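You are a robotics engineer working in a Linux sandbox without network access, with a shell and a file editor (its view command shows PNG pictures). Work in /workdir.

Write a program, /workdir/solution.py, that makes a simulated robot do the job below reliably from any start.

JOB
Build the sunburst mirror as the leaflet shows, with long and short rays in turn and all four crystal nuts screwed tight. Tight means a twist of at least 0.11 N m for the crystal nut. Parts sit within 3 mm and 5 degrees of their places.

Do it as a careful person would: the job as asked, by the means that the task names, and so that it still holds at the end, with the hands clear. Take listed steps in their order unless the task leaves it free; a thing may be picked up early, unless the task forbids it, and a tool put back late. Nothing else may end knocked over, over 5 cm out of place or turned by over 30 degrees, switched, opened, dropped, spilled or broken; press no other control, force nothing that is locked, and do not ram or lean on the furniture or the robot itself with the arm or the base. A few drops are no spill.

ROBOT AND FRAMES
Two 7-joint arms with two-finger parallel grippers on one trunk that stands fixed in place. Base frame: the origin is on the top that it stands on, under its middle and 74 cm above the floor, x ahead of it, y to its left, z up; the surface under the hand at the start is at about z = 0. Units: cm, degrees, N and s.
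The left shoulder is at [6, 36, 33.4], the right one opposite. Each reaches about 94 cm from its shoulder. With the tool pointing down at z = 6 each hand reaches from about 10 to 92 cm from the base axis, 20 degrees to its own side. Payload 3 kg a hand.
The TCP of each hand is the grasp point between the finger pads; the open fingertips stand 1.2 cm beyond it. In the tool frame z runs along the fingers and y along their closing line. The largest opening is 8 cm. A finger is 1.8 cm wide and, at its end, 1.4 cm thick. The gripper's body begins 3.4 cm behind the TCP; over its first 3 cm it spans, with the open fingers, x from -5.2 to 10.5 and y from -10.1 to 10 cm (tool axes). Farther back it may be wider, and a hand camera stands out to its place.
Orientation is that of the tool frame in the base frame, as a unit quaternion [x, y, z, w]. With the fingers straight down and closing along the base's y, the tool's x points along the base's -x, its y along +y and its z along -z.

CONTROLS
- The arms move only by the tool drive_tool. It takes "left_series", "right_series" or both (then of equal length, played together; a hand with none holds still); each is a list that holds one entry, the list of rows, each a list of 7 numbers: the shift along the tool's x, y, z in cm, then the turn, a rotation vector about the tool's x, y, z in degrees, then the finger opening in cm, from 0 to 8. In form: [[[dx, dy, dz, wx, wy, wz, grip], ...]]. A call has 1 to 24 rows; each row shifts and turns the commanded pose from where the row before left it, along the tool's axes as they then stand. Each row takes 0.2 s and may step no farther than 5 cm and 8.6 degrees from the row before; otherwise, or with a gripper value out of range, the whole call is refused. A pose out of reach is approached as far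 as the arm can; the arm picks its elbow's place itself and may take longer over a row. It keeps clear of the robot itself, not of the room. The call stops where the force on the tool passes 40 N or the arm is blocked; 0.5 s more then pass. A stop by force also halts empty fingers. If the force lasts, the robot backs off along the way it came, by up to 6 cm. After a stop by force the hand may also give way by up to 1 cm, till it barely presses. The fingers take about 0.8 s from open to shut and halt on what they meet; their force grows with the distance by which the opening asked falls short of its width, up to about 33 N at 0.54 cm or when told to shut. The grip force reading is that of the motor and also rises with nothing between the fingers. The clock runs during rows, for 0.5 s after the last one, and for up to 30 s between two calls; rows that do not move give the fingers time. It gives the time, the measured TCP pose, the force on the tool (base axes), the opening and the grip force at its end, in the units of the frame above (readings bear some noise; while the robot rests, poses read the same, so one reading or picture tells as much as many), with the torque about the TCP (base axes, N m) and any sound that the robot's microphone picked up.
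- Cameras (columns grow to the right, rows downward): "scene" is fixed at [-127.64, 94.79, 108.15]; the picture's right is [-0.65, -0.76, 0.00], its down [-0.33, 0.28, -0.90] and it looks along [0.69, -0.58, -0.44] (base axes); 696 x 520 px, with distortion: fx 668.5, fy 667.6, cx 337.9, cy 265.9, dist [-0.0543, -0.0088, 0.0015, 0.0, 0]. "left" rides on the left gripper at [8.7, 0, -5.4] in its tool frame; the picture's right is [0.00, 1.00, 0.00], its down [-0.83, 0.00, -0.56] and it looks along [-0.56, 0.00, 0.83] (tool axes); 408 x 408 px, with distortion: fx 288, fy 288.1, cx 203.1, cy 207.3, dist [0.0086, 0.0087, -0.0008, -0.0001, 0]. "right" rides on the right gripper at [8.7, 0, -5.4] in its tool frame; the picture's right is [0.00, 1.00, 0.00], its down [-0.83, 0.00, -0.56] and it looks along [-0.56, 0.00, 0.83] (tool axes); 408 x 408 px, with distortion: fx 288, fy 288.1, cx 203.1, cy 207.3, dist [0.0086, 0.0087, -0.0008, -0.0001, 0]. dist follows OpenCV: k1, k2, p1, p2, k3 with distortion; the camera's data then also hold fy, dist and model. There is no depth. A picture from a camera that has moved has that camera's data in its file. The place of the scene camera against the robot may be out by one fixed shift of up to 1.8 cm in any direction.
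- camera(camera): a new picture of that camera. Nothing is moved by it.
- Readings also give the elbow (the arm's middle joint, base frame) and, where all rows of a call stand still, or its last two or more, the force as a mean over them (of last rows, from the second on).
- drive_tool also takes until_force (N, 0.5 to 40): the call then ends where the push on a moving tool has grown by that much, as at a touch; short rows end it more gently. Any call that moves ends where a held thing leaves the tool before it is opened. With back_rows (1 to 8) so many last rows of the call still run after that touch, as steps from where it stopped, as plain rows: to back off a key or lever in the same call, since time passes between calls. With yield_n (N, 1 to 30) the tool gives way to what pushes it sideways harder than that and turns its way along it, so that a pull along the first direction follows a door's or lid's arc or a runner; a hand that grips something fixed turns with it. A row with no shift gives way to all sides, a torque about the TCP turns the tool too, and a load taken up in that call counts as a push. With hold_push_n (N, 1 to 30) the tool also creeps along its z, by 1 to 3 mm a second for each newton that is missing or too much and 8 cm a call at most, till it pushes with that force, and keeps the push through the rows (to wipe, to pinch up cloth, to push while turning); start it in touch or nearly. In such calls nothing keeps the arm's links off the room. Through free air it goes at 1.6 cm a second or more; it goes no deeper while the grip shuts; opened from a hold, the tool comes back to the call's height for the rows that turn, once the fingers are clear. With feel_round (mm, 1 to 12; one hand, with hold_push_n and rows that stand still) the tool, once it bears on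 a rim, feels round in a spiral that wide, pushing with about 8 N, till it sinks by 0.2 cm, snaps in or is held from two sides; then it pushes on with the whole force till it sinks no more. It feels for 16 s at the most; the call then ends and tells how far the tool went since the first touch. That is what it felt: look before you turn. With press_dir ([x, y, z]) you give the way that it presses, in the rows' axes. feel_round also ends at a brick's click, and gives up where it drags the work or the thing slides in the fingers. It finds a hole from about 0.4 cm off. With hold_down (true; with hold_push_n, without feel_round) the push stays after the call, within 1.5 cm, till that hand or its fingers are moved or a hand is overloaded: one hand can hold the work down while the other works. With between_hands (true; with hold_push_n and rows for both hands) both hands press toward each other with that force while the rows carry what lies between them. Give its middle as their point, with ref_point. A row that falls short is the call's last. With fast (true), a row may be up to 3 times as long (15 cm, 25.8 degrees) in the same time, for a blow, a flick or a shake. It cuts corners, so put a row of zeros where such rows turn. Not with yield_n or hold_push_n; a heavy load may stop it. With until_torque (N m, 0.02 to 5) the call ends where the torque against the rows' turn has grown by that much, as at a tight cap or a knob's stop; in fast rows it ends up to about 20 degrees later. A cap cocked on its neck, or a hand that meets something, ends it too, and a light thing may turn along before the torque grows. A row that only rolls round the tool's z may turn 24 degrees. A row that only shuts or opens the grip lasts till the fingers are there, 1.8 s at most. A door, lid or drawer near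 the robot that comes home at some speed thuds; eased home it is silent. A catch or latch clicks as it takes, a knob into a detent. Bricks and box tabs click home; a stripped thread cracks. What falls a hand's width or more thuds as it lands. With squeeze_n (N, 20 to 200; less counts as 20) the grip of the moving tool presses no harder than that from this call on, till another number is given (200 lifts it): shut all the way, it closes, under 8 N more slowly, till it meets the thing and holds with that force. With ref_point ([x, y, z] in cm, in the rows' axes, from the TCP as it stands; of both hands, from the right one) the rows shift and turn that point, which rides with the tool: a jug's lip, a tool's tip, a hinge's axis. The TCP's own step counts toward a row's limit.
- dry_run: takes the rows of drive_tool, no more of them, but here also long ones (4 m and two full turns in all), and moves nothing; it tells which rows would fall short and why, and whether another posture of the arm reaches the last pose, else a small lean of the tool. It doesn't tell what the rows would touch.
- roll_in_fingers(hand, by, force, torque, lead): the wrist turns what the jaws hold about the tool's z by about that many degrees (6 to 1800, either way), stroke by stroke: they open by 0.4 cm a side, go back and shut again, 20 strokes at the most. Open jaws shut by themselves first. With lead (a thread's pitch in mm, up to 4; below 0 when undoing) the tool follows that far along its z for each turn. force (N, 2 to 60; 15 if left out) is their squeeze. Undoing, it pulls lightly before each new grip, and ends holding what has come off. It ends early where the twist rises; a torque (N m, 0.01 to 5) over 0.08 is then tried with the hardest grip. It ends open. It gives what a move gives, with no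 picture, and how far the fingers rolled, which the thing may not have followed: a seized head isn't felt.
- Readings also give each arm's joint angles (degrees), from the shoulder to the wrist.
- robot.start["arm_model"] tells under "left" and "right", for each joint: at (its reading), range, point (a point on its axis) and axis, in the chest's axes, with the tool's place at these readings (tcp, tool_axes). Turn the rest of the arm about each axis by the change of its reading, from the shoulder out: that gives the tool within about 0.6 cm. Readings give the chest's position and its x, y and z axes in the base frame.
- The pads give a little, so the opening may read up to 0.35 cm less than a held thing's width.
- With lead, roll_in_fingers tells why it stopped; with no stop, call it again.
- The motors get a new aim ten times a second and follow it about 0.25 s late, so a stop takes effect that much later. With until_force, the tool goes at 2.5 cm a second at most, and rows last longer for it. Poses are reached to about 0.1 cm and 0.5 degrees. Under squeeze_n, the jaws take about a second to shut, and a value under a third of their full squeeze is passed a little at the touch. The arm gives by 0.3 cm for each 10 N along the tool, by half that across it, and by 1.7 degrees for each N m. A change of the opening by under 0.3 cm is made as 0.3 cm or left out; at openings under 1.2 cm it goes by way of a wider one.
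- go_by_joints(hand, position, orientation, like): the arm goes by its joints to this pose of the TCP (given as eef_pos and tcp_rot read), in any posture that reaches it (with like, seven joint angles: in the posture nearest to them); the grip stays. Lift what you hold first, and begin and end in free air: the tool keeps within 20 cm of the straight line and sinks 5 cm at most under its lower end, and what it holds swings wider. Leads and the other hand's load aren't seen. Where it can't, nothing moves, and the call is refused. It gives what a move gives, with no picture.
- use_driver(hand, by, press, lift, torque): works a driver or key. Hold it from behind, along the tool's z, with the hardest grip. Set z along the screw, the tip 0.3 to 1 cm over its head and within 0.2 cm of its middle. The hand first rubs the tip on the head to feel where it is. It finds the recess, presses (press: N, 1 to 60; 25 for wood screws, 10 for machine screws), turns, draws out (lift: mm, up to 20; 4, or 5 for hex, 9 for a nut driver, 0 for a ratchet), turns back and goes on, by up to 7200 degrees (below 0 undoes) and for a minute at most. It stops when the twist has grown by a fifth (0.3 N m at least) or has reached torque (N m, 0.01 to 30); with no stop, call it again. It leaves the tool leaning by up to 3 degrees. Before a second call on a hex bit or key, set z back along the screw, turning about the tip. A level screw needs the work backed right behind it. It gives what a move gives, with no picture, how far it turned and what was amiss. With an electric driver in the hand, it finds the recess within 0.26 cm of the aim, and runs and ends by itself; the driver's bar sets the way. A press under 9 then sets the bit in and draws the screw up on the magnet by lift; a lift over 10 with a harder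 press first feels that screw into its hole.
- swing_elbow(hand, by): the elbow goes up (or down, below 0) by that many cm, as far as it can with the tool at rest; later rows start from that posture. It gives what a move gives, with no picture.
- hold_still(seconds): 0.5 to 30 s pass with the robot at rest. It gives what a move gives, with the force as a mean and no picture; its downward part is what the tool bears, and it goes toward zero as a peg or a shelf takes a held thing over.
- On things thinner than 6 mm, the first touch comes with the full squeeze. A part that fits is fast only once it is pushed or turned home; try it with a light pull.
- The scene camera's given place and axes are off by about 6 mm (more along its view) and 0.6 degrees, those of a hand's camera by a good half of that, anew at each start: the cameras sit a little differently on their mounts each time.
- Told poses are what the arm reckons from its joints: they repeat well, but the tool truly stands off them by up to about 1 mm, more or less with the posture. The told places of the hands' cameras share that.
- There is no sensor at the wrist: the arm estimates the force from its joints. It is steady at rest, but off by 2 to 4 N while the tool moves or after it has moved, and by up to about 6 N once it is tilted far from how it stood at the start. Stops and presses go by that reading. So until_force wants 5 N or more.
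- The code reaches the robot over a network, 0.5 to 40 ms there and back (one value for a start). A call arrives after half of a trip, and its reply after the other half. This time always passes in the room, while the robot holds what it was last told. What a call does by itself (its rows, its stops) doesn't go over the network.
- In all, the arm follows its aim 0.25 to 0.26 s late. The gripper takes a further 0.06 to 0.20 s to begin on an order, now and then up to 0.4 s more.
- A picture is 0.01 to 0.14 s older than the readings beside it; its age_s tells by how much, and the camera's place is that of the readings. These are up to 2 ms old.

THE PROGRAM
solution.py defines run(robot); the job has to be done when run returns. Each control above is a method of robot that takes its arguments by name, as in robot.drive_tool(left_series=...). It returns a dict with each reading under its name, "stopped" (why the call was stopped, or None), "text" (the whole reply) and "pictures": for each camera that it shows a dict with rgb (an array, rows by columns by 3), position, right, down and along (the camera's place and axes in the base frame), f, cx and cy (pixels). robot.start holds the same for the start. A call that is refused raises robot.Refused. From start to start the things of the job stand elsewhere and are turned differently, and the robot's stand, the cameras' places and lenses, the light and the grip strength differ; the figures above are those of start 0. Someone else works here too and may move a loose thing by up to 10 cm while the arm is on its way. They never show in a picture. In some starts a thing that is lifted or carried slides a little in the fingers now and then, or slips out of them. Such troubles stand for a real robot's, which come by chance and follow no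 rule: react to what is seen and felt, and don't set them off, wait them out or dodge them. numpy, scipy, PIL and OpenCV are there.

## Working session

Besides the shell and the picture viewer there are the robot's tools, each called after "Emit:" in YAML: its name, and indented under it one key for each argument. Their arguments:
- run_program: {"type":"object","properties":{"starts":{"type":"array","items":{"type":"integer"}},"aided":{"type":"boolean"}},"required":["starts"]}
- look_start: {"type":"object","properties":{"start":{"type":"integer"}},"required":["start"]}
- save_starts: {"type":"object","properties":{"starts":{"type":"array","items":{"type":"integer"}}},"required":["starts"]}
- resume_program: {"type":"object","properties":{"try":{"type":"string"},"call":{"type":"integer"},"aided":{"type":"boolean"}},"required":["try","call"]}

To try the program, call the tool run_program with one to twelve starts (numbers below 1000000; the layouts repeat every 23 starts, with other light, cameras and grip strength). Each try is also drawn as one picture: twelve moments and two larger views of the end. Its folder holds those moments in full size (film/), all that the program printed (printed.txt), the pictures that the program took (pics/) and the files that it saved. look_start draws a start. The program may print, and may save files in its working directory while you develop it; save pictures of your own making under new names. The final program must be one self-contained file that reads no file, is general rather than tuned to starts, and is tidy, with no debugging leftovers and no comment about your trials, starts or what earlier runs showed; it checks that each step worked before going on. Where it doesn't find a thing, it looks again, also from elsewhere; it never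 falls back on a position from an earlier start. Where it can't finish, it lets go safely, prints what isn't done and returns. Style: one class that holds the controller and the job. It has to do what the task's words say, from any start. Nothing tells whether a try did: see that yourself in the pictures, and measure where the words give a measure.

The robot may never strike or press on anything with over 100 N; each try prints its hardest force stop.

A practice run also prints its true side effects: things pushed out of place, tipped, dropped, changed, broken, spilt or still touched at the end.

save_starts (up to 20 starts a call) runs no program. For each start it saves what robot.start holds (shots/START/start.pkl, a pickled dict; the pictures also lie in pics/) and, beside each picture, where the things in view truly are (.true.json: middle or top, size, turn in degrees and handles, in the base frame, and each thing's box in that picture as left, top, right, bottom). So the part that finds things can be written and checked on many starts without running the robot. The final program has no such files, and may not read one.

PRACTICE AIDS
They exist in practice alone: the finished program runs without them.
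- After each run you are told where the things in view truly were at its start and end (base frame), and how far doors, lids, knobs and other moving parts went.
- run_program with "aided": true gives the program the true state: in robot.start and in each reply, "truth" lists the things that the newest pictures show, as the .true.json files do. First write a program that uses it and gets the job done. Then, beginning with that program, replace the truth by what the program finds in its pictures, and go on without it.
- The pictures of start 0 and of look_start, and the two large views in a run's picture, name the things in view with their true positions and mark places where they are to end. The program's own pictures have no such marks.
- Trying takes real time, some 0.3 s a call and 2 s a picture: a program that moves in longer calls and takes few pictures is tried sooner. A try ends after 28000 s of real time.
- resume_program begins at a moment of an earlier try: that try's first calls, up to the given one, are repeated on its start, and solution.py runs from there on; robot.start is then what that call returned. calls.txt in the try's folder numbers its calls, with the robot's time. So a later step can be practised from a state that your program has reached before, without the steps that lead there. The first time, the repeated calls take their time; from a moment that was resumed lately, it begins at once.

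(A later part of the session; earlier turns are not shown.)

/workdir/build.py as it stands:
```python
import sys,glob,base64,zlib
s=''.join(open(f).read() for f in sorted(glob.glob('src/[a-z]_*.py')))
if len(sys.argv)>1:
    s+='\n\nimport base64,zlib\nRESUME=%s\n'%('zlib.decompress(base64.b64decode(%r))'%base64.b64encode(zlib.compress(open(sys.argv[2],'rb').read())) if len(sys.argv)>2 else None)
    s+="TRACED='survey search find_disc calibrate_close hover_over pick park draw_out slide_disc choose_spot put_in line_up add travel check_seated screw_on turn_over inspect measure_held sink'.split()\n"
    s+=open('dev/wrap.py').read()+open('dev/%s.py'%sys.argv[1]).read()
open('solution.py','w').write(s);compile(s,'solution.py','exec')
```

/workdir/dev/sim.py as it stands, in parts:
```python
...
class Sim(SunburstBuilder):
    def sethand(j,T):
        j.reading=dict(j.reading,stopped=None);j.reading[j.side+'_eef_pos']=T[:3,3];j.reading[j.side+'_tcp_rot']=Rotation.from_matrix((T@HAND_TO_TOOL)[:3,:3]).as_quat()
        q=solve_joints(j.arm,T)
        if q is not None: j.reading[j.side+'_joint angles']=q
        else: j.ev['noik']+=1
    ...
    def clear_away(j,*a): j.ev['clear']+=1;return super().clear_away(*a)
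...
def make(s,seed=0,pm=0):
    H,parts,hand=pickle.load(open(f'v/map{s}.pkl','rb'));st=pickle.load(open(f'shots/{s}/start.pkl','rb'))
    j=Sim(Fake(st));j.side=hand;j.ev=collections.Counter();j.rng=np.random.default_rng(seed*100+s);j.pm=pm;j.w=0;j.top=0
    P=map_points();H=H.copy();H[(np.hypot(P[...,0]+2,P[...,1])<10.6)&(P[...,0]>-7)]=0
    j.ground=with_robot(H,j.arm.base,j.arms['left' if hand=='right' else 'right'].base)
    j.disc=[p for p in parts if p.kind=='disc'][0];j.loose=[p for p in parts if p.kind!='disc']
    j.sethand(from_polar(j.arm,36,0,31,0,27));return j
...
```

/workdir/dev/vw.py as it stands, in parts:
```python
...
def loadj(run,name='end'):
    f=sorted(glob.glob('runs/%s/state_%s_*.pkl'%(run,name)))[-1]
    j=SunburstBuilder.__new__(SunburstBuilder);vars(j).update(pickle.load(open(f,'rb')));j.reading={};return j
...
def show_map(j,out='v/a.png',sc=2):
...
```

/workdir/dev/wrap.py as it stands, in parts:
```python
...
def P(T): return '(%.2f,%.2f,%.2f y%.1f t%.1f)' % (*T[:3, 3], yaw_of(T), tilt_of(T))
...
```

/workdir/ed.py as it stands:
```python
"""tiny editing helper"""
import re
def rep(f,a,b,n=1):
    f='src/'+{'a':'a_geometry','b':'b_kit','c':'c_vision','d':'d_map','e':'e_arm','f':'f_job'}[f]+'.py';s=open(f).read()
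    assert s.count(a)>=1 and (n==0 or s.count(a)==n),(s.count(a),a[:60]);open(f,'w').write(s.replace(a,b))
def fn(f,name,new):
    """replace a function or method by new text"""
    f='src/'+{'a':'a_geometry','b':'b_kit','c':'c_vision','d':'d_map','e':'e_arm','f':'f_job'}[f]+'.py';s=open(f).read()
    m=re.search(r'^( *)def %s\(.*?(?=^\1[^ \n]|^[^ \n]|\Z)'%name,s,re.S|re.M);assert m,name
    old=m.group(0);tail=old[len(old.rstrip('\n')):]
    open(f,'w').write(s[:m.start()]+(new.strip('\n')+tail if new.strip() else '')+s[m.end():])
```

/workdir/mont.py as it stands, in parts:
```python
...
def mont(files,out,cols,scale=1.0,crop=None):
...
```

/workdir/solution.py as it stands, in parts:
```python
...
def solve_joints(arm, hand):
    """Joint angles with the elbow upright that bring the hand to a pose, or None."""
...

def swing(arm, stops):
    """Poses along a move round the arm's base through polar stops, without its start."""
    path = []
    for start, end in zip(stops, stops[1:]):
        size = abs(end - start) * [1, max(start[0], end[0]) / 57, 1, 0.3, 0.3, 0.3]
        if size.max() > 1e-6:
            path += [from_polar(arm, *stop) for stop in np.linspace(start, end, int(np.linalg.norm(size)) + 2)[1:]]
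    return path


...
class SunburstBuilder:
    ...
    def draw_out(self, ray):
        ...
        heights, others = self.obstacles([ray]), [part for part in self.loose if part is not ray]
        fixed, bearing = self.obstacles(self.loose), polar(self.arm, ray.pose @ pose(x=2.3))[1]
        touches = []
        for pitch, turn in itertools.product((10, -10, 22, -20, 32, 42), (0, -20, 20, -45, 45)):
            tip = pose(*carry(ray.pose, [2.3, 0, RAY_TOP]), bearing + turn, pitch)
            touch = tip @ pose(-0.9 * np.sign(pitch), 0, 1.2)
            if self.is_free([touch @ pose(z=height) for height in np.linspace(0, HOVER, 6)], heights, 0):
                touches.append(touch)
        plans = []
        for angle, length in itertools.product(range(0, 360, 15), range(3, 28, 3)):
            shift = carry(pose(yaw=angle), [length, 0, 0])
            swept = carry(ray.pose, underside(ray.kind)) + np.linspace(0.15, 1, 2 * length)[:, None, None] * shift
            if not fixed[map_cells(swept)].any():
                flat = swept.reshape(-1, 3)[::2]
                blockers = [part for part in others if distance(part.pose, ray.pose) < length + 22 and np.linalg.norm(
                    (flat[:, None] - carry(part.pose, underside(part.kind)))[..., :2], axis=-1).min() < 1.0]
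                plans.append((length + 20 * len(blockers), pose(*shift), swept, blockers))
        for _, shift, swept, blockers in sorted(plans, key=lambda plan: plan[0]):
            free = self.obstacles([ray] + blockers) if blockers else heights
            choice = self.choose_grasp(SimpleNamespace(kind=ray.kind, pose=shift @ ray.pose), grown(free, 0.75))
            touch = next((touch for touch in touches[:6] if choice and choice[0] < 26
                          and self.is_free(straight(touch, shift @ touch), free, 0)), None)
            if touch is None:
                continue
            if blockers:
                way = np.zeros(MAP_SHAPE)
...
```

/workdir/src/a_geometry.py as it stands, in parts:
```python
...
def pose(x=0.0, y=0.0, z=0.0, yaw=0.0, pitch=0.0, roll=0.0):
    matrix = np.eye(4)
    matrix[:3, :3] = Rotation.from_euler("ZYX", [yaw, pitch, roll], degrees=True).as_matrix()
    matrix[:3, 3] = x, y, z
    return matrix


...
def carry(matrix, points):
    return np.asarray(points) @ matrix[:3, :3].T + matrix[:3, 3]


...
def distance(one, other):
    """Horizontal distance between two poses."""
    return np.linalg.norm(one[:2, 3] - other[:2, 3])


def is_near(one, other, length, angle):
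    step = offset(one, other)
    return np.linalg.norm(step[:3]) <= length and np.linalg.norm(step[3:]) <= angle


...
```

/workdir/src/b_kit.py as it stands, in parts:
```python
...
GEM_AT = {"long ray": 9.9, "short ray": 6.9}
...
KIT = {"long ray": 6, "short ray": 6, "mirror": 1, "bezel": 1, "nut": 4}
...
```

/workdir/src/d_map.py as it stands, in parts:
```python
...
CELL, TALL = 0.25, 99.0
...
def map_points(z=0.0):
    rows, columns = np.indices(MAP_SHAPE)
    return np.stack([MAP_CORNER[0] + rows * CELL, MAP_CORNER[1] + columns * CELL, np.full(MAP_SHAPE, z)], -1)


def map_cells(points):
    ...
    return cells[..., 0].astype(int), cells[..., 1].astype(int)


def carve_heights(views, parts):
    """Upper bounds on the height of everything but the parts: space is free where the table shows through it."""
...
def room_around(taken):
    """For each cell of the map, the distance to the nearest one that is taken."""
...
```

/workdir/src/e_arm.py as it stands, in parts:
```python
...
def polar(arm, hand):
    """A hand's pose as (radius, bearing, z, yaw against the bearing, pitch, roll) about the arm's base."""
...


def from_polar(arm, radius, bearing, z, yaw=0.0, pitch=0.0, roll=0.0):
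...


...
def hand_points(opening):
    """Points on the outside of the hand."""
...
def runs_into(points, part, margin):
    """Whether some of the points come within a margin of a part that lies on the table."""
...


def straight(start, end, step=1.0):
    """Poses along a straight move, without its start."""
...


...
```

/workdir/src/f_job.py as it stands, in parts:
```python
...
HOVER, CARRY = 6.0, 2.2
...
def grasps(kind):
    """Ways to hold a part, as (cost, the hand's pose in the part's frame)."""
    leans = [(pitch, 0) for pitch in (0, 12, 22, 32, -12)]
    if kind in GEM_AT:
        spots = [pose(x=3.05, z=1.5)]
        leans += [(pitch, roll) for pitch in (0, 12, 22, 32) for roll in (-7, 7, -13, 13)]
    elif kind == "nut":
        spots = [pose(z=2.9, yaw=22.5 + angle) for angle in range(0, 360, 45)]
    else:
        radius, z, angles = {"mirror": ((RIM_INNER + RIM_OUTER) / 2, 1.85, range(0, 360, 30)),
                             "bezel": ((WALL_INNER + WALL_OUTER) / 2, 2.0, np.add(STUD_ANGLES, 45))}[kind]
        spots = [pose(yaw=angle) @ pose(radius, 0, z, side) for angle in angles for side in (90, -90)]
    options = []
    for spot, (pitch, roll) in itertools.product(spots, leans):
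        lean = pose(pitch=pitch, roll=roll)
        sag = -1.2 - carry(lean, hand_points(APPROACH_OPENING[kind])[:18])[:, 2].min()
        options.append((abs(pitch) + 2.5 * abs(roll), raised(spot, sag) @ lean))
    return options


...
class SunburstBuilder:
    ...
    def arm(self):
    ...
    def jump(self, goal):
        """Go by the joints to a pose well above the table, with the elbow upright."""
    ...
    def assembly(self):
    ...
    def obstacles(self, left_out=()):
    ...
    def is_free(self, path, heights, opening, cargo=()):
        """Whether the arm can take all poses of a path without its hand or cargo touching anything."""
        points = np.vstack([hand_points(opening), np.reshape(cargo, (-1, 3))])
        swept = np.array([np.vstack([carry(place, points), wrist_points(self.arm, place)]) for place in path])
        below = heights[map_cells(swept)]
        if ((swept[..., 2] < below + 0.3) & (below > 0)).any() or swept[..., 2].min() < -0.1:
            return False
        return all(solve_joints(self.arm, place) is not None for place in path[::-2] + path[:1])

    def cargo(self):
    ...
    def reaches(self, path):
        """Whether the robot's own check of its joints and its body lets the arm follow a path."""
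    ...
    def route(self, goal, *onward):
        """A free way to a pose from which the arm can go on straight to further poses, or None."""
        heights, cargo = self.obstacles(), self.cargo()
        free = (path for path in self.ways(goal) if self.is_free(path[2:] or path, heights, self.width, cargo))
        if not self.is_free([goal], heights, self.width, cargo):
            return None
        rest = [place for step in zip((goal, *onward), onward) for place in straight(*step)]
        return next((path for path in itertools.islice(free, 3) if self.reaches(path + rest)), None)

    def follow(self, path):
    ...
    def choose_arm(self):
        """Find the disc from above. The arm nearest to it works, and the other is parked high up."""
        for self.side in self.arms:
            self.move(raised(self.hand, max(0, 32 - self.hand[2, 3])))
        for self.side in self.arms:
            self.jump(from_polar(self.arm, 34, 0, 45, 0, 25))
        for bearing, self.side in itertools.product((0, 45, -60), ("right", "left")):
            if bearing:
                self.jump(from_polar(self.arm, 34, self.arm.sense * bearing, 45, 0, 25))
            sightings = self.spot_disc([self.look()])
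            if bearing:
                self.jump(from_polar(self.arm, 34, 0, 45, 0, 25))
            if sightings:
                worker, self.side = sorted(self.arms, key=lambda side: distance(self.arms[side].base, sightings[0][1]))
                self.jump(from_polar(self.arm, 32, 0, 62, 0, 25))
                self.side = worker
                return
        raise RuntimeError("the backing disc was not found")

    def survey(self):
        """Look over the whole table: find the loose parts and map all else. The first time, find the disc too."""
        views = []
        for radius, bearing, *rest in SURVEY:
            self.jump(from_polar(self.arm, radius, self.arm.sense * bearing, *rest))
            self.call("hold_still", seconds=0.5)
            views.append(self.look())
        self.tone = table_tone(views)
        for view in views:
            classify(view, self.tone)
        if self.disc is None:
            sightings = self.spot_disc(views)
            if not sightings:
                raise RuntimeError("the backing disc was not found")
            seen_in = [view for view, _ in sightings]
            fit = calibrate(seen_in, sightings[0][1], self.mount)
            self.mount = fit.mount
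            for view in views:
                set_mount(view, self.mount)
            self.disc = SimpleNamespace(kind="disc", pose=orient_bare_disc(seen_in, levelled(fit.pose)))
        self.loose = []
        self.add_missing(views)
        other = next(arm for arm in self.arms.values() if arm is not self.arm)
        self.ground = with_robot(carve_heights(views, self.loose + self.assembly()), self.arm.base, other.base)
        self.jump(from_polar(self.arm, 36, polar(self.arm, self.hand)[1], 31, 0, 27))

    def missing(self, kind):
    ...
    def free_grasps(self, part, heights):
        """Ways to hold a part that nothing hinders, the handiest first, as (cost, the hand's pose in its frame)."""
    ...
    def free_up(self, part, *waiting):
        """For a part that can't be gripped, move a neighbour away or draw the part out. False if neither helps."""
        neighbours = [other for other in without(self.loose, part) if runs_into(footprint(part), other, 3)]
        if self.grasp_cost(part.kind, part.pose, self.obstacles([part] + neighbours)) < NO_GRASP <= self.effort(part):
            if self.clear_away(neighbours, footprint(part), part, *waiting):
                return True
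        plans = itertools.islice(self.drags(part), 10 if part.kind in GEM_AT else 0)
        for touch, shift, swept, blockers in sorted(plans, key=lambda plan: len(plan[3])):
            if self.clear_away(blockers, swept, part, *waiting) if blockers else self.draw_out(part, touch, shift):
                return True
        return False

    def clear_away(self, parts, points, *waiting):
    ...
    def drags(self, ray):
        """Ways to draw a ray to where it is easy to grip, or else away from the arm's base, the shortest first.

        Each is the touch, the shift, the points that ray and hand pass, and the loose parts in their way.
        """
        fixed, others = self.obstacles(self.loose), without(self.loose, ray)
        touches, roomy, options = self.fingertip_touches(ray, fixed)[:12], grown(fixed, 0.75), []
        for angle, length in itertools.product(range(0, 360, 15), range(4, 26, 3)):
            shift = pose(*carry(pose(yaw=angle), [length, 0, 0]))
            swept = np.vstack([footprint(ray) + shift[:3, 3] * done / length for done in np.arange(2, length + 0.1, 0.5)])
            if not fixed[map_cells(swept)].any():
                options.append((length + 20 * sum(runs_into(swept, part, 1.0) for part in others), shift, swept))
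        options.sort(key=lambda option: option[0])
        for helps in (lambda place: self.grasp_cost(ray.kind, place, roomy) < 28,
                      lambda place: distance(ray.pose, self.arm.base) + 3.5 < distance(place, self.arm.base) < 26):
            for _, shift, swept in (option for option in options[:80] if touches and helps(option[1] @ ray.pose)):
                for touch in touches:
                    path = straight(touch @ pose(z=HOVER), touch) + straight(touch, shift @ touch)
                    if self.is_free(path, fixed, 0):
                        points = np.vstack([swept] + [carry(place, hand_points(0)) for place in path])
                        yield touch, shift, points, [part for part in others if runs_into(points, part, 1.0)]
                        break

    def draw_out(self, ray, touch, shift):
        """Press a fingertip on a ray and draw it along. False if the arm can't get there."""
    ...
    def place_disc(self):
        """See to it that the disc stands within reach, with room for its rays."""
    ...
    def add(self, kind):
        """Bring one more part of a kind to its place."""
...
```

View /workdir/v/a.png

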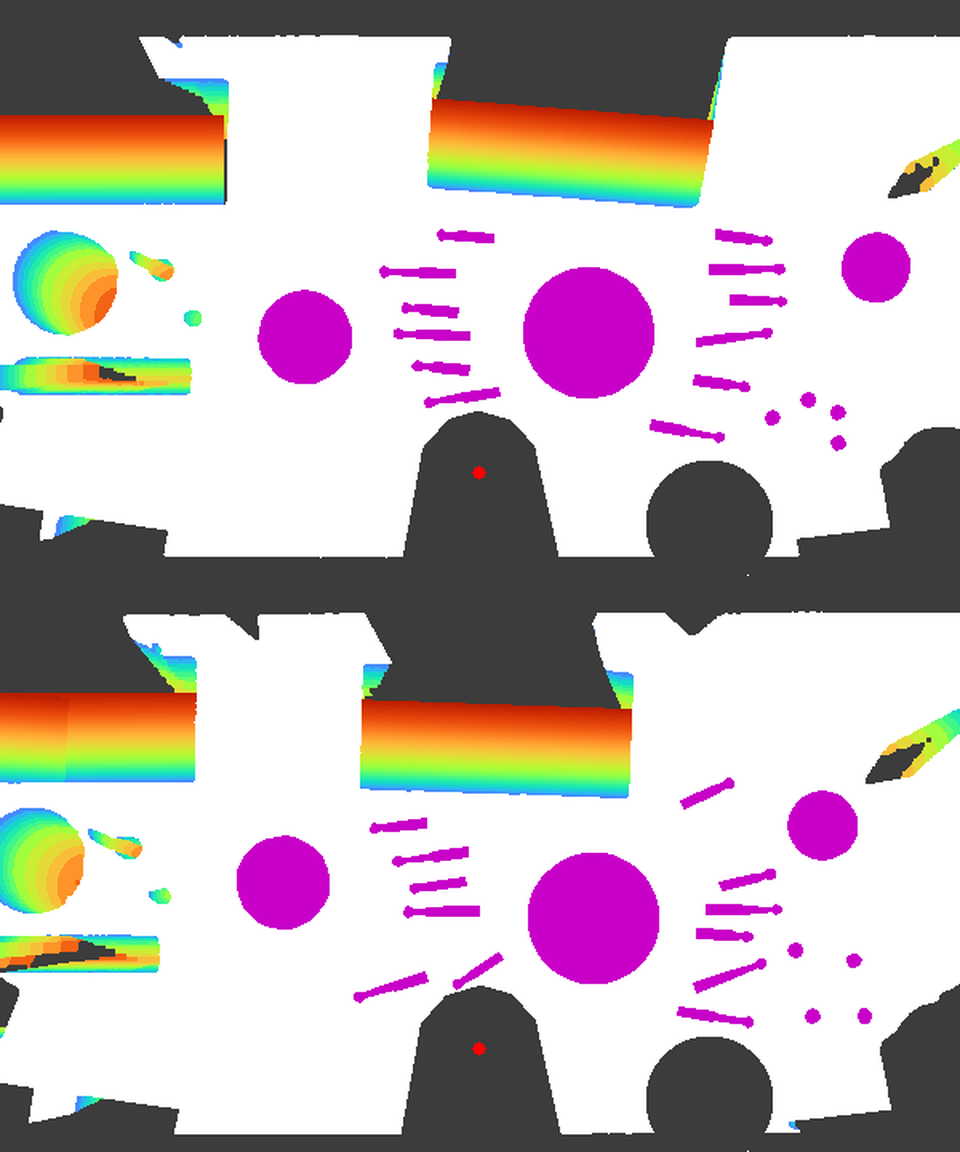

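```bash
cd /workdir && export OMP_NUM_THREADS=1 OPENBLAS_NUM_THREADS=1 && cat > /tmp/e.py <<'E'
import sys;sys.path.insert(0,'.')
from ed import *
fn('d','with_robot','''
def with_robot(heights, bases):
    """Draw in the robot's mast, which looks like the table, and the bases of its arms."""
    x, y, _ = map_points().transpose(2, 0, 1)
    for base in bases:
        away = np.hypot(x - base[0, 3], y - base[1, 3])
        heights = np.where((away < 11) & (x > base[0, 3] - 2), np.minimum(heights, 2), heights)
        heights[away < 8.25] = 14
        heights[away < 6] = TALL
    heights[np.hypot(np.maximum(x, 0), y) < 5.5] = 10
    heights[np.hypot(np.maximum(x + 2, 0), y) < 3] = TALL
    return heights
''')
rep('f','''        other = next(arm for arm in self.arms.values() if arm is not self.arm)
        self.ground = with_robot(carve_heights(views, self.loose + self.assembly()), self.arm.base, other.base)
''','''        self.ground = with_robot(carve_heights(views, self.loose + self.assembly()),
                                 [arm.base for arm in self.arms.values()])
''')
rep('f','''                self.jump(from_polar(self.arm, 32, 0, 62, 0, 25))
''','''                self.jump(from_polar(self.arm, 32, 80 * np.sign(self.arm.base[1, 3]), 62, 0, 25))
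''')
rep('f','''        spots = [pose(z=2.9, yaw=22.5 + angle) for angle in range(0, 360, 45)]
''','''        spots = [pose(z=2.9, yaw=22.5 + angle) for angle in range(0, 360, 45)]
        leans += [(-21, 0), (-28, 0), (42, 0)]
''')
E
python /tmp/e.py
python - <<'E'
s=open('dev/sim.py').read()
s=s.replace("with_robot(H,j.arm.base,j.arms['left' if hand=='right' else 'right'].base)","with_robot(H,[a.base for a in j.arms.values()])")
open('dev/sim.py','w').write(s)
s=open('build.py').read()
s=s.replace("hover_over pick","recognise free_up clear_away pick").replace("add travel","add rise")
open('build.py','w').write(s)
E
(python dev/sim.py 0 0 16 17 & python dev/sim.py 0 0 21 20; wait)
```

```text
21 l 17 spot [ 57. -50.] {'park': 6, 'high': 10, 'slide': 1, 'drag': 4} 24s a nut lies where it can't be reached [ 61. -85.   0. 104.][ 12. -24.]
16 l 17 spot [ 42. -60.] {'park': 10, 'high': 6, 'clear': 3, 'drag': 3, 'slide': 1} 26s a nut lies where it can't be reached [ 58. -84.   0.  86.][ 12. -21.]
20 l 18 spot [47. 38.] {'park': 6, 'slide': 1, 'clear': 1, 'drag': 2, 'noik': 1} 17s ok
17 l 17 spot [ 42. -60.] {'park': 11, 'drag': 4, 'slide': 1} 23s a nut lies where it can't be reached [ 56. -85.   0. 124.][ 11. -20.]
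```

```bash
cd /workdir && export OMP_NUM_THREADS=1 OPENBLAS_NUM_THREADS=1 && cat > /tmp/a.py <<'E'
__name__='x'
exec(open('dev/vw.py').read())
ims=[]
for r in ('014_start17','014_start21'):
    j=loadj(r,'survey');j.missed=[]
    P_=map_points();H=j.ground.copy();H[(np.hypot(P_[...,0]+2,P_[...,1])<10.6)&(P_[...,0]>-7)]=0
    j.ground=with_robot(H,[a.base for a in j.arms.values()]);sethand(j,from_polar(j.arm,36,0,31,0,27))
    for p in j.loose:
        if p.kind=='nut':
            g=list(j.free_grasps(p,j.obstacles(j.loose)))
            print(r,p.pose[:2,3].round(1),len(g),[(round(c),polar(j.arm,p.pose@G)[3:5].round().tolist()) for c,G in g[:4]])
    im=show_map(j,None);ims.append(im[200:,380:])
import importlib
exec(open('dev/sim.py').read().split("if __name__")[0])
for s in (17,21):
    j=make(s);ims.append(show_map(j,None)[200:,380:])
mont(ims,'v/a.png',2,2.5)
E
python /tmp/a.py
```

```text
014_start17 [ 15.5 -20. ] 21 [(1, [17.0, 0.0]), (1, [-28.0, 0.0]), (4, [-73.0, 0.0]), (5, [107.0, 0.0])]
014_start17 [ 10.6 -20.1] 6 [(0, [4.0, 0.0]), (2, [-41.0, 0.0]), (12, [4.0, -12.0]), (14, [-41.0, -12.0])]
014_start17 [14.6 -9.9] 39 [(1, [22.0, 0.0]), (1, [-23.0, 0.0]), (3, [67.0, 0.0]), (3, [-68.0, 0.0])]
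014_start17 [ 17.4 -15.5] 43 [(1, [11.0, 0.0]), (2, [-34.0, 0.0]), (3, [56.0, 0.0]), (4, [-79.0, 0.0])]
014_start21 [ 11.1 -24.2] 2 [(28, [-2.0, -28.0]), (30, [-47.0, -28.0])]
014_start21 [ 11.  -16.2] 29 [(0, [9.0, 0.0]), (2, [-36.0, 0.0]), (3, [54.0, 0.0]), (4, [-81.0, 0.0])]
014_start21 [ 21.4 -13.4] 50 [(0, [3.0, 0.0]), (2, [-42.0, 0.0]), (2, [48.0, 0.0]), (4, [-87.0, 0.0])]
014_start21 [ 19.8 -22.6] 40 [(1, [-21.0, 0.0]), (1, [24.0, 0.0]), (3, [-66.0, 0.0]), (3, [69.0, 0.0])]
```

View /workdir/v/a.png

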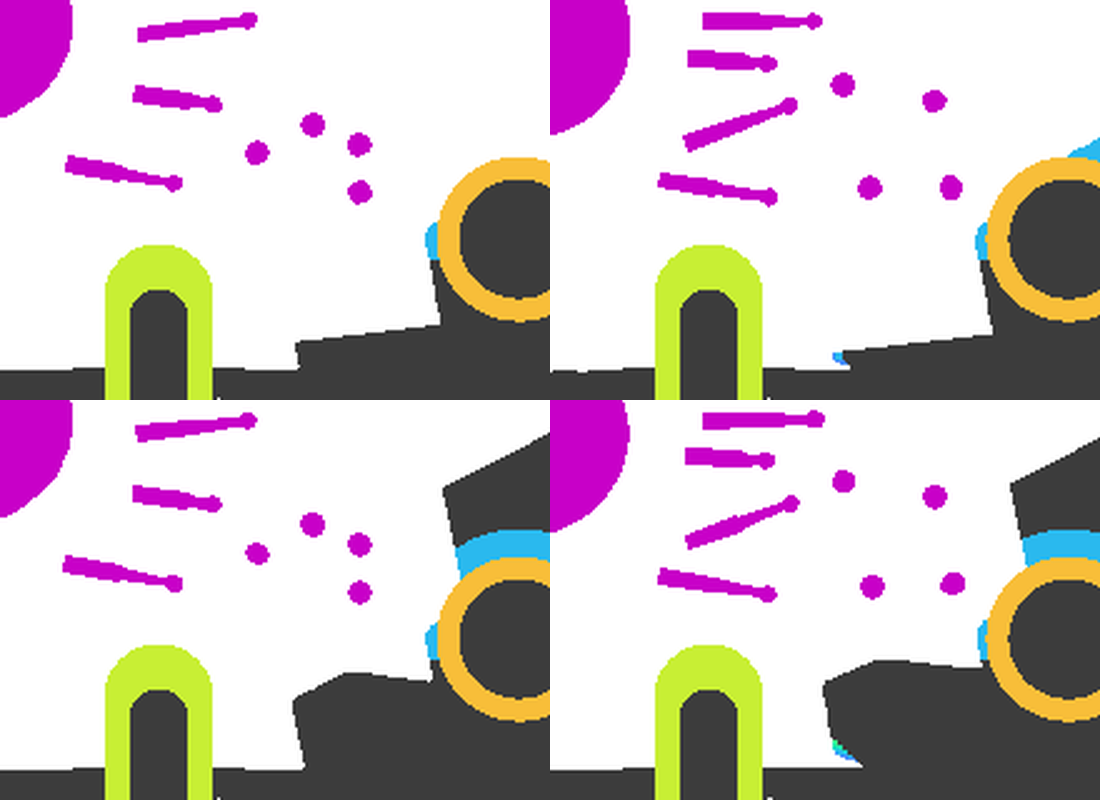

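```bash
cd /workdir && export OMP_NUM_THREADS=1 OPENBLAS_NUM_THREADS=1 && python - <<'E'
s=open('dev/sim.py').read()
s=s.replace("    j.ground=with_robot(","    if hand=='left': H[(P[...,0]>-1)&(P[...,0]<30)&(P[...,1]<-6)&(P[...,1]>-45)&(np.hypot(P[...,0]-6,P[...,1]+36)>9)&((P[...,0]>5)|(P[...,1]>-27))]=0\n    j.ground=with_robot(")
open('dev/sim.py','w').write(s)
E
(timeout 560 python dev/sim.py 1 0.2 0 1 2 3 4 5 6 7 8 9 10 11 > /tmp/s1 & timeout 560 python dev/sim.py 1 0.2 12 13 14 15 16 17 18 19 20 21 22 > /tmp/s2; wait); cat /tmp/s1 /tmp/s2
```

```text
0 r 18 spot [42. 56.] {'park': 7, 'moved': 4, 'drag': 2, 'slide': 1} 19s ok
1 r 18 spot [57. 46.] {'park': 7, 'high': 7, 'slide': 1, 'moved': 2} 17s ok
2 r 0 spot [42. 54.] {'moved': 2, 'park': 6, 'high': 1, 'slide': 1} 8s a long ray lies where it can't be reached [ 44.  94.   0. -12.][3. 8.]
3 r 18 spot [48. 42.] {'park': 8, 'moved': 7, 'slide': 1, 'drag': 1} 13s ok
4 r 18 spot [54. 42.] {'park': 7, 'moved': 3, 'slide': 1, 'noik': 2, 'drag': 3} 17s ok
5 r 18 spot [51. 38.] {'park': 6, 'moved': 1, 'slide': 1, 'drag': 2} 15s ok
6 r 0 spot [19.  7.] {'park': 3, 'moved': 2, 'clear': 132} 23s a long ray lies where it can't be reached [30. 50.  0. 38.][ 25. -13.]
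7 r 18 spot [50. 52.] {'park': 8, 'high': 1, 'clear': 4, 'drag': 2, 'moved': 7, 'slide': 1} 15s ok
8 r 18 spot [42. 62.] {'park': 7, 'high': 1, 'moved': 7, 'slide': 1, 'clear': 2, 'drag': 2} 15s ok
9 r 18 spot [45. 64.] {'park': 8, 'high': 1, 'moved': 7, 'slide': 1, 'drag': 1} 16s ok
10 r 18 spot [42. 40.] {'park': 6, 'slide': 1, 'moved': 2, 'noik': 1, 'drag': 2} 16s ok
11 r 18 spot [42. 60.] {'moved': 7, 'park': 6, 'high': 3, 'slide': 1, 'drag': 1} 18s ok
12 r 18 spot [50. 42.] {'moved': 4, 'park': 7, 'slide': 1} 12s ok
13 r 18 spot [47. 44.] {'moved': 5, 'clear': 2, 'drag': 3, 'park': 7, 'slide': 1, 'high': 1} 16s ok
14 r 18 spot [56. 38.] {'park': 4, 'moved': 6, 'slide': 1, 'noik': 2, 'drag': 4, 'clear': 11} 17s ok
15 r 18 spot [42. 52.] {'park': 10, 'moved': 6, 'slide': 1, 'drag': 3, 'high': 1, 'clear': 1} 22s ok
16 l 0 spot [ 42. -60.] {'moved': 6, 'drag': 2, 'park': 7, 'high': 1, 'slide': 1} 10s a long ray lies where it can't be reached [ 71. -39.   0.  -5.][61. -9.]
17 l 18 spot [ 42. -60.] {'park': 11, 'moved': 7, 'slide': 1, 'drag': 4} 23s ok
18 r 18 spot [51. 58.] {'park': 8, 'high': 2, 'moved': 4, 'slide': 1, 'noik': 1} 14s ok
19 r 18 spot [48. 68.] {'park': 8, 'moved': 6, 'slide': 1, 'clear': 1, 'drag': 1, 'high': 1} 14s ok
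20 l 18 spot [47. 38.] {'park': 5, 'moved': 5, 'slide': 1, 'drag': 1} 12s ok
21 l 18 spot [ 57. -50.] {'park': 6, 'high': 7, 'slide': 1, 'moved': 4, 'drag': 4, 'noik': 2} 22s ok
22 r 18 spot [57. 44.] {'park': 4, 'moved': 4, 'slide': 1} 12s ok
```

```bash
cd /workdir && export OMP_NUM_THREADS=1 OPENBLAS_NUM_THREADS=1 && cat > /tmp/a.py <<'E'
__name__='x'
exec(open('dev/vw.py').read())
exec(open('dev/sim.py').read().split("if __name__")[0])
ims=[]
for s in (2,6,16):
    j=make(s,1,.2)
    try:
        j.place_disc()
        for k,n in KIT.items():
            for _ in range(n): j.add(k)
    except RuntimeError as e: print(s,e,P(j.last.pose))
    im=show_map(j,None);ims.append(im[:,100:520])
    pickle.dump({k:v for k,v in vars(j).items() if k!='robot'},open(f'/tmp/j{s}.pkl','wb'))
mont(ims,'v/a.png',3,1.3)
E
python /tmp/a.py
```

```text
2 a long ray lies where it can't be reached (3.29,8.13,0.00 y82.0 t0.0)
6 a long ray lies where it can't be reached (25.45,-12.54,0.00 y88.4 t0.0)
16 a long ray lies where it can't be reached (60.89,-9.22,0.00 y-44.0 t0.0)
```

View /workdir/v/a.png

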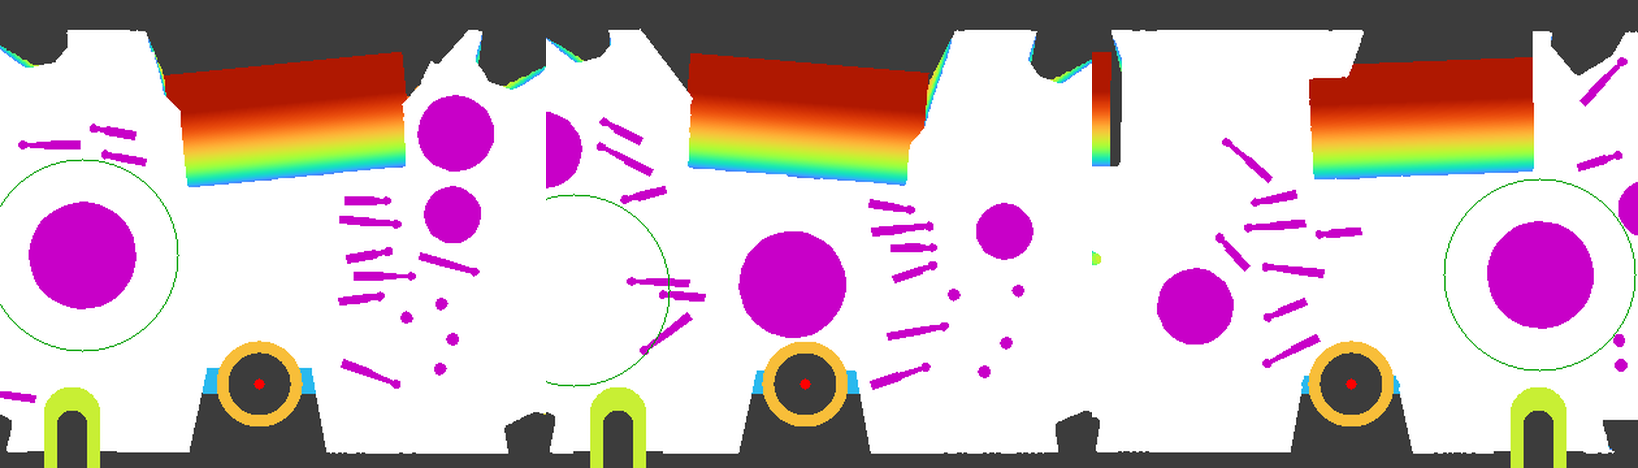

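```bash
cd /workdir && export OMP_NUM_THREADS=1 OPENBLAS_NUM_THREADS=1 && cat > /tmp/e.py <<'E'
import sys;sys.path.insert(0,'.')
from ed import *
rep('f','''        plans = itertools.islice(self.drags(part), 10 if part.kind in GEM_AT else 0)
        for touch, shift, swept, blockers in sorted(plans, key=lambda plan: len(plan[3])):
            if self.clear_away(blockers, swept, part, *waiting) if blockers else self.draw_out(part, touch, shift):
                return True
        return False
''','''        plans = sorted(itertools.islice(self.drags(part), 10 if part.kind in GEM_AT else 0), key=lambda plan: len(plan[3]))
        for touch, shift, swept, blockers in plans[:3] if waiting else plans:
            if self.clear_away(blockers, swept, part, *waiting) if blockers else self.draw_out(part, touch, shift):
                return True
        return not waiting and any(self.draw_out(part, touch, shift) for touch, shift, _, _ in plans)
''')
rep('f','''                for touch in touches:
                    path = straight(touch @ pose(z=HOVER), touch) + straight(touch, shift @ touch)
                    if self.is_free(path, fixed, 0):
                        points = np.vstack([swept] + [carry(place, hand_points(0)) for place in path])
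                        yield touch, shift, points, [part for part in others if runs_into(points, part, 1.0)]
                        break
''','''                plans = []
                for touch in touches:
                    path = straight(touch @ pose(z=HOVER), touch) + straight(touch, shift @ touch)
                    points = np.vstack([swept] + [carry(place, hand_points(0)) for place in path])
                    plans.append(([part for part in others if runs_into(points, part, 0.8)], touch, path, points))
                for blockers, touch, path, points in sorted(plans, key=lambda plan: len(plan[0])):
                    if self.is_free(path, fixed, 0):
                        yield touch, shift, points, blockers
                        break
''')
rep('f','''        options = []
        for radius, bearing, turn in itertools.product(range(34, 70, 2), range(-100, 101, 2), range(-50, 51, 25)):
            hand = from_polar(self.arm, radius, bearing, 0, turn)
            options.append((distance(hand, here) + 0.5 * distance(hand, self.spot) + 0.05 * abs(turn), hand))
''','''        hemmed, options = np.maximum(12 - room_around(self.ground > 5), 0), []
        for radius, bearing, turn in itertools.product(range(34, 70, 2), range(-100, 101, 2), range(-50, 51, 25)):
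            hand = from_polar(self.arm, radius, bearing, 0, turn)
            options.append((distance(hand, here) + 0.5 * distance(hand, self.spot) + 0.05 * abs(turn)
                            + 2 * hemmed[map_cells(hand[:3, 3])], hand))
''')
E
python /tmp/e.py
(timeout 560 python dev/sim.py 1 0.2 2 6 16 0 1 3 4 5 7 8 9 > /tmp/s1 & timeout 560 python dev/sim.py 2 0.2 12 13 14 15 16 17 18 19 20 21 22 > /tmp/s2; wait); cat /tmp/s1 /tmp/s2
```

```text
2 r 0 spot [42. 54.] {'moved': 2, 'park': 6, 'high': 1, 'slide': 1} 8s a long ray lies where it can't be reached [ 44.  94.   0. -12.][3. 8.]
6 r 18 spot [48. 68.] {'park': 10, 'moved': 7, 'clear': 4, 'drag': 3, 'high': 10, 'slide': 1} 25s ok
16 l 0 spot [ 42. -60.] {'moved': 6, 'drag': 2, 'park': 7, 'high': 1, 'slide': 1} 12s a long ray lies where it can't be reached [ 71. -39.   0.  -5.][61. -9.]
0 r 18 spot [42. 56.] {'park': 7, 'moved': 4, 'drag': 2, 'slide': 1} 19s ok
1 r 18 spot [57. 46.] {'park': 7, 'slide': 1, 'high': 6, 'moved': 2} 16s ok
3 r 18 spot [48. 42.] {'park': 8, 'moved': 7, 'slide': 1, 'drag': 1} 15s ok
4 r 18 spot [54. 42.] {'park': 7, 'moved': 3, 'slide': 1, 'noik': 2, 'drag': 3} 18s ok
5 r 18 spot [51. 38.] {'park': 6, 'moved': 1, 'slide': 1, 'drag': 2} 17s ok
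7 r 0 spot [50. 52.] {'park': 5, 'high': 1, 'clear': 2, 'drag': 1, 'moved': 2, 'slide': 1} 8s a long ray lies where it can't be reached [62. 30.  0. 31.][60. -5.]
8 r 18 spot [42. 62.] {'park': 9, 'high': 1, 'moved': 9, 'slide': 1, 'drag': 4, 'clear': 2} 22s ok
9 r 18 spot [45. 64.] {'park': 8, 'moved': 7, 'slide': 1, 'drag': 1} 15s ok
12 r 18 spot [50. 42.] {'park': 7, 'moved': 4, 'slide': 1, 'drag': 1} 15s ok
13 r 18 spot [47. 44.] {'park': 8, 'slide': 1, 'moved': 1, 'clear': 1, 'drag': 2} 16s ok
```

```bash
cd /workdir && export OMP_NUM_THREADS=1 OPENBLAS_NUM_THREADS=1 && cat > /tmp/a.py <<'E'
__name__='x'
exec(open('dev/vw.py').read())
exec(open('dev/sim.py').read().split("if __name__")[0])
import signal
def h(*a): raise RuntimeError('timeout')
signal.signal(signal.SIGALRM,h)
ims=[]
for s,seed in ((14,2),(7,1)):
    j=make(s,seed,.2);signal.alarm(40)
    try:
        j.place_disc()
        for k,n in KIT.items():
            for _ in range(n): j.add(k)
    except RuntimeError as e: print(s,e,P(j.last.pose),dict(j.ev),len(j.fitted),[f.name for f in traceback.extract_tb(e.__traceback__)])
    signal.alarm(0)
    im=show_map(j,None);ims.append(im[:,100:520])
    pickle.dump({k:v for k,v in vars(j).items() if k!='robot'},open(f'/tmp/j{s}.pkl','wb'))
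mont(ims,'v/a.png',3,1.5)
E
python /tmp/a.py
```

```text
14 timeout (15.46,-16.72,0.00 y87.0 t0.0) {'moved': 3, 'park': 3, 'slide': 1, 'drag': 3, 'noik': 1} 5 ['<module>', 'add', 'pick', 'pick', 'approach', 'route', '<genexpr>', '<genexpr>', 'is_free', '<genexpr>', 'solve_joints', 'polar', '_mean', 'h']
7 a long ray lies where it can't be reached (60.08,-4.78,0.00 y61.0 t0.0) {'park': 5, 'high': 1, 'clear': 2, 'drag': 1, 'moved': 2, 'slide': 1} 0 ['<module>', 'add', 'pick', 'pick']
```

View /workdir/v/a.png

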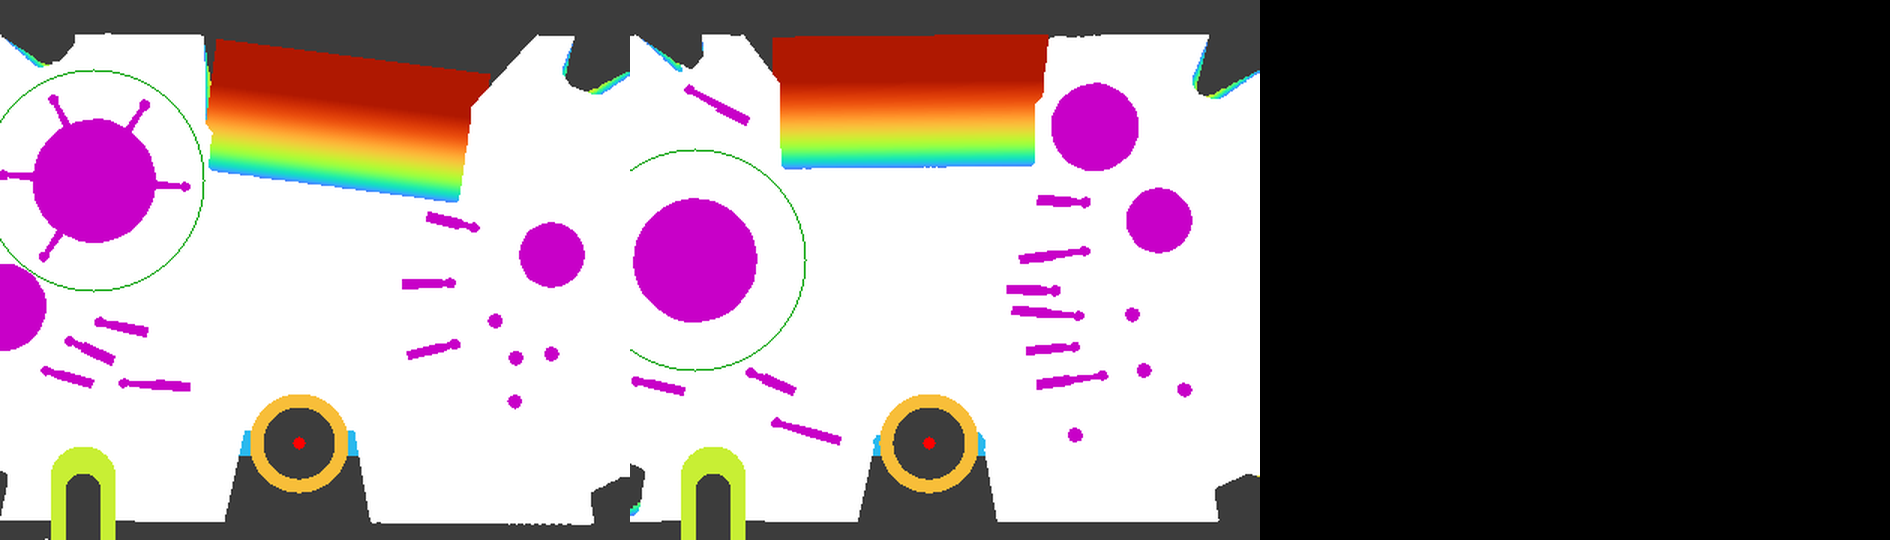

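```bash
cd /workdir && export OMP_NUM_THREADS=1 OPENBLAS_NUM_THREADS=1 && cat > /tmp/e.py <<'E'
import sys;sys.path.insert(0,'.')
from ed import *
rep('f','''                    path = straight(touch @ pose(z=HOVER), touch) + straight(touch, shift @ touch)
''','''                    path = through(touch @ pose(z=HOVER), touch, shift @ touch, shift @ touch @ pose(z=HOVER))
''')
rep('f','''        rest = [place for step in zip((goal, *onward), onward) for place in straight(*step)]
        return next((path for path in itertools.islice(free, 3) if self.reaches(path + rest)), None)
''','''        return next((path for path in itertools.islice(free, 3) if self.reaches(path + through(goal, *onward))), None)
''')
rep('f','''        return all(solve_joints(self.arm, place) is not None for place in path[::-2] + path[:1])
''','''        return all(solve_joints(self.arm, place) is not None or is_near(place, self.hand, 4, 15)
                   for place in path[::-2] + path[:1])
''')
rep('e','''def swing(arm''','''def through(*stops):
    """Poses along straight moves through stops, without the first."""
    return [place for step in zip(stops, stops[1:]) for place in straight(*step)]


def swing(arm''')
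E
python /tmp/e.py; timeout 200 python dev/sim.py 2 0.2 14 15; python build.py m5; grep -c . solution.py
```

```text
14 r 18 spot [56. 38.] {'moved': 6, 'park': 4, 'slide': 1, 'drag': 3} 16s ok
15 r 18 spot [42. 52.] {'park': 10, 'moved': 6, 'slide': 1, 'drag': 2} 20s ok
1426
```

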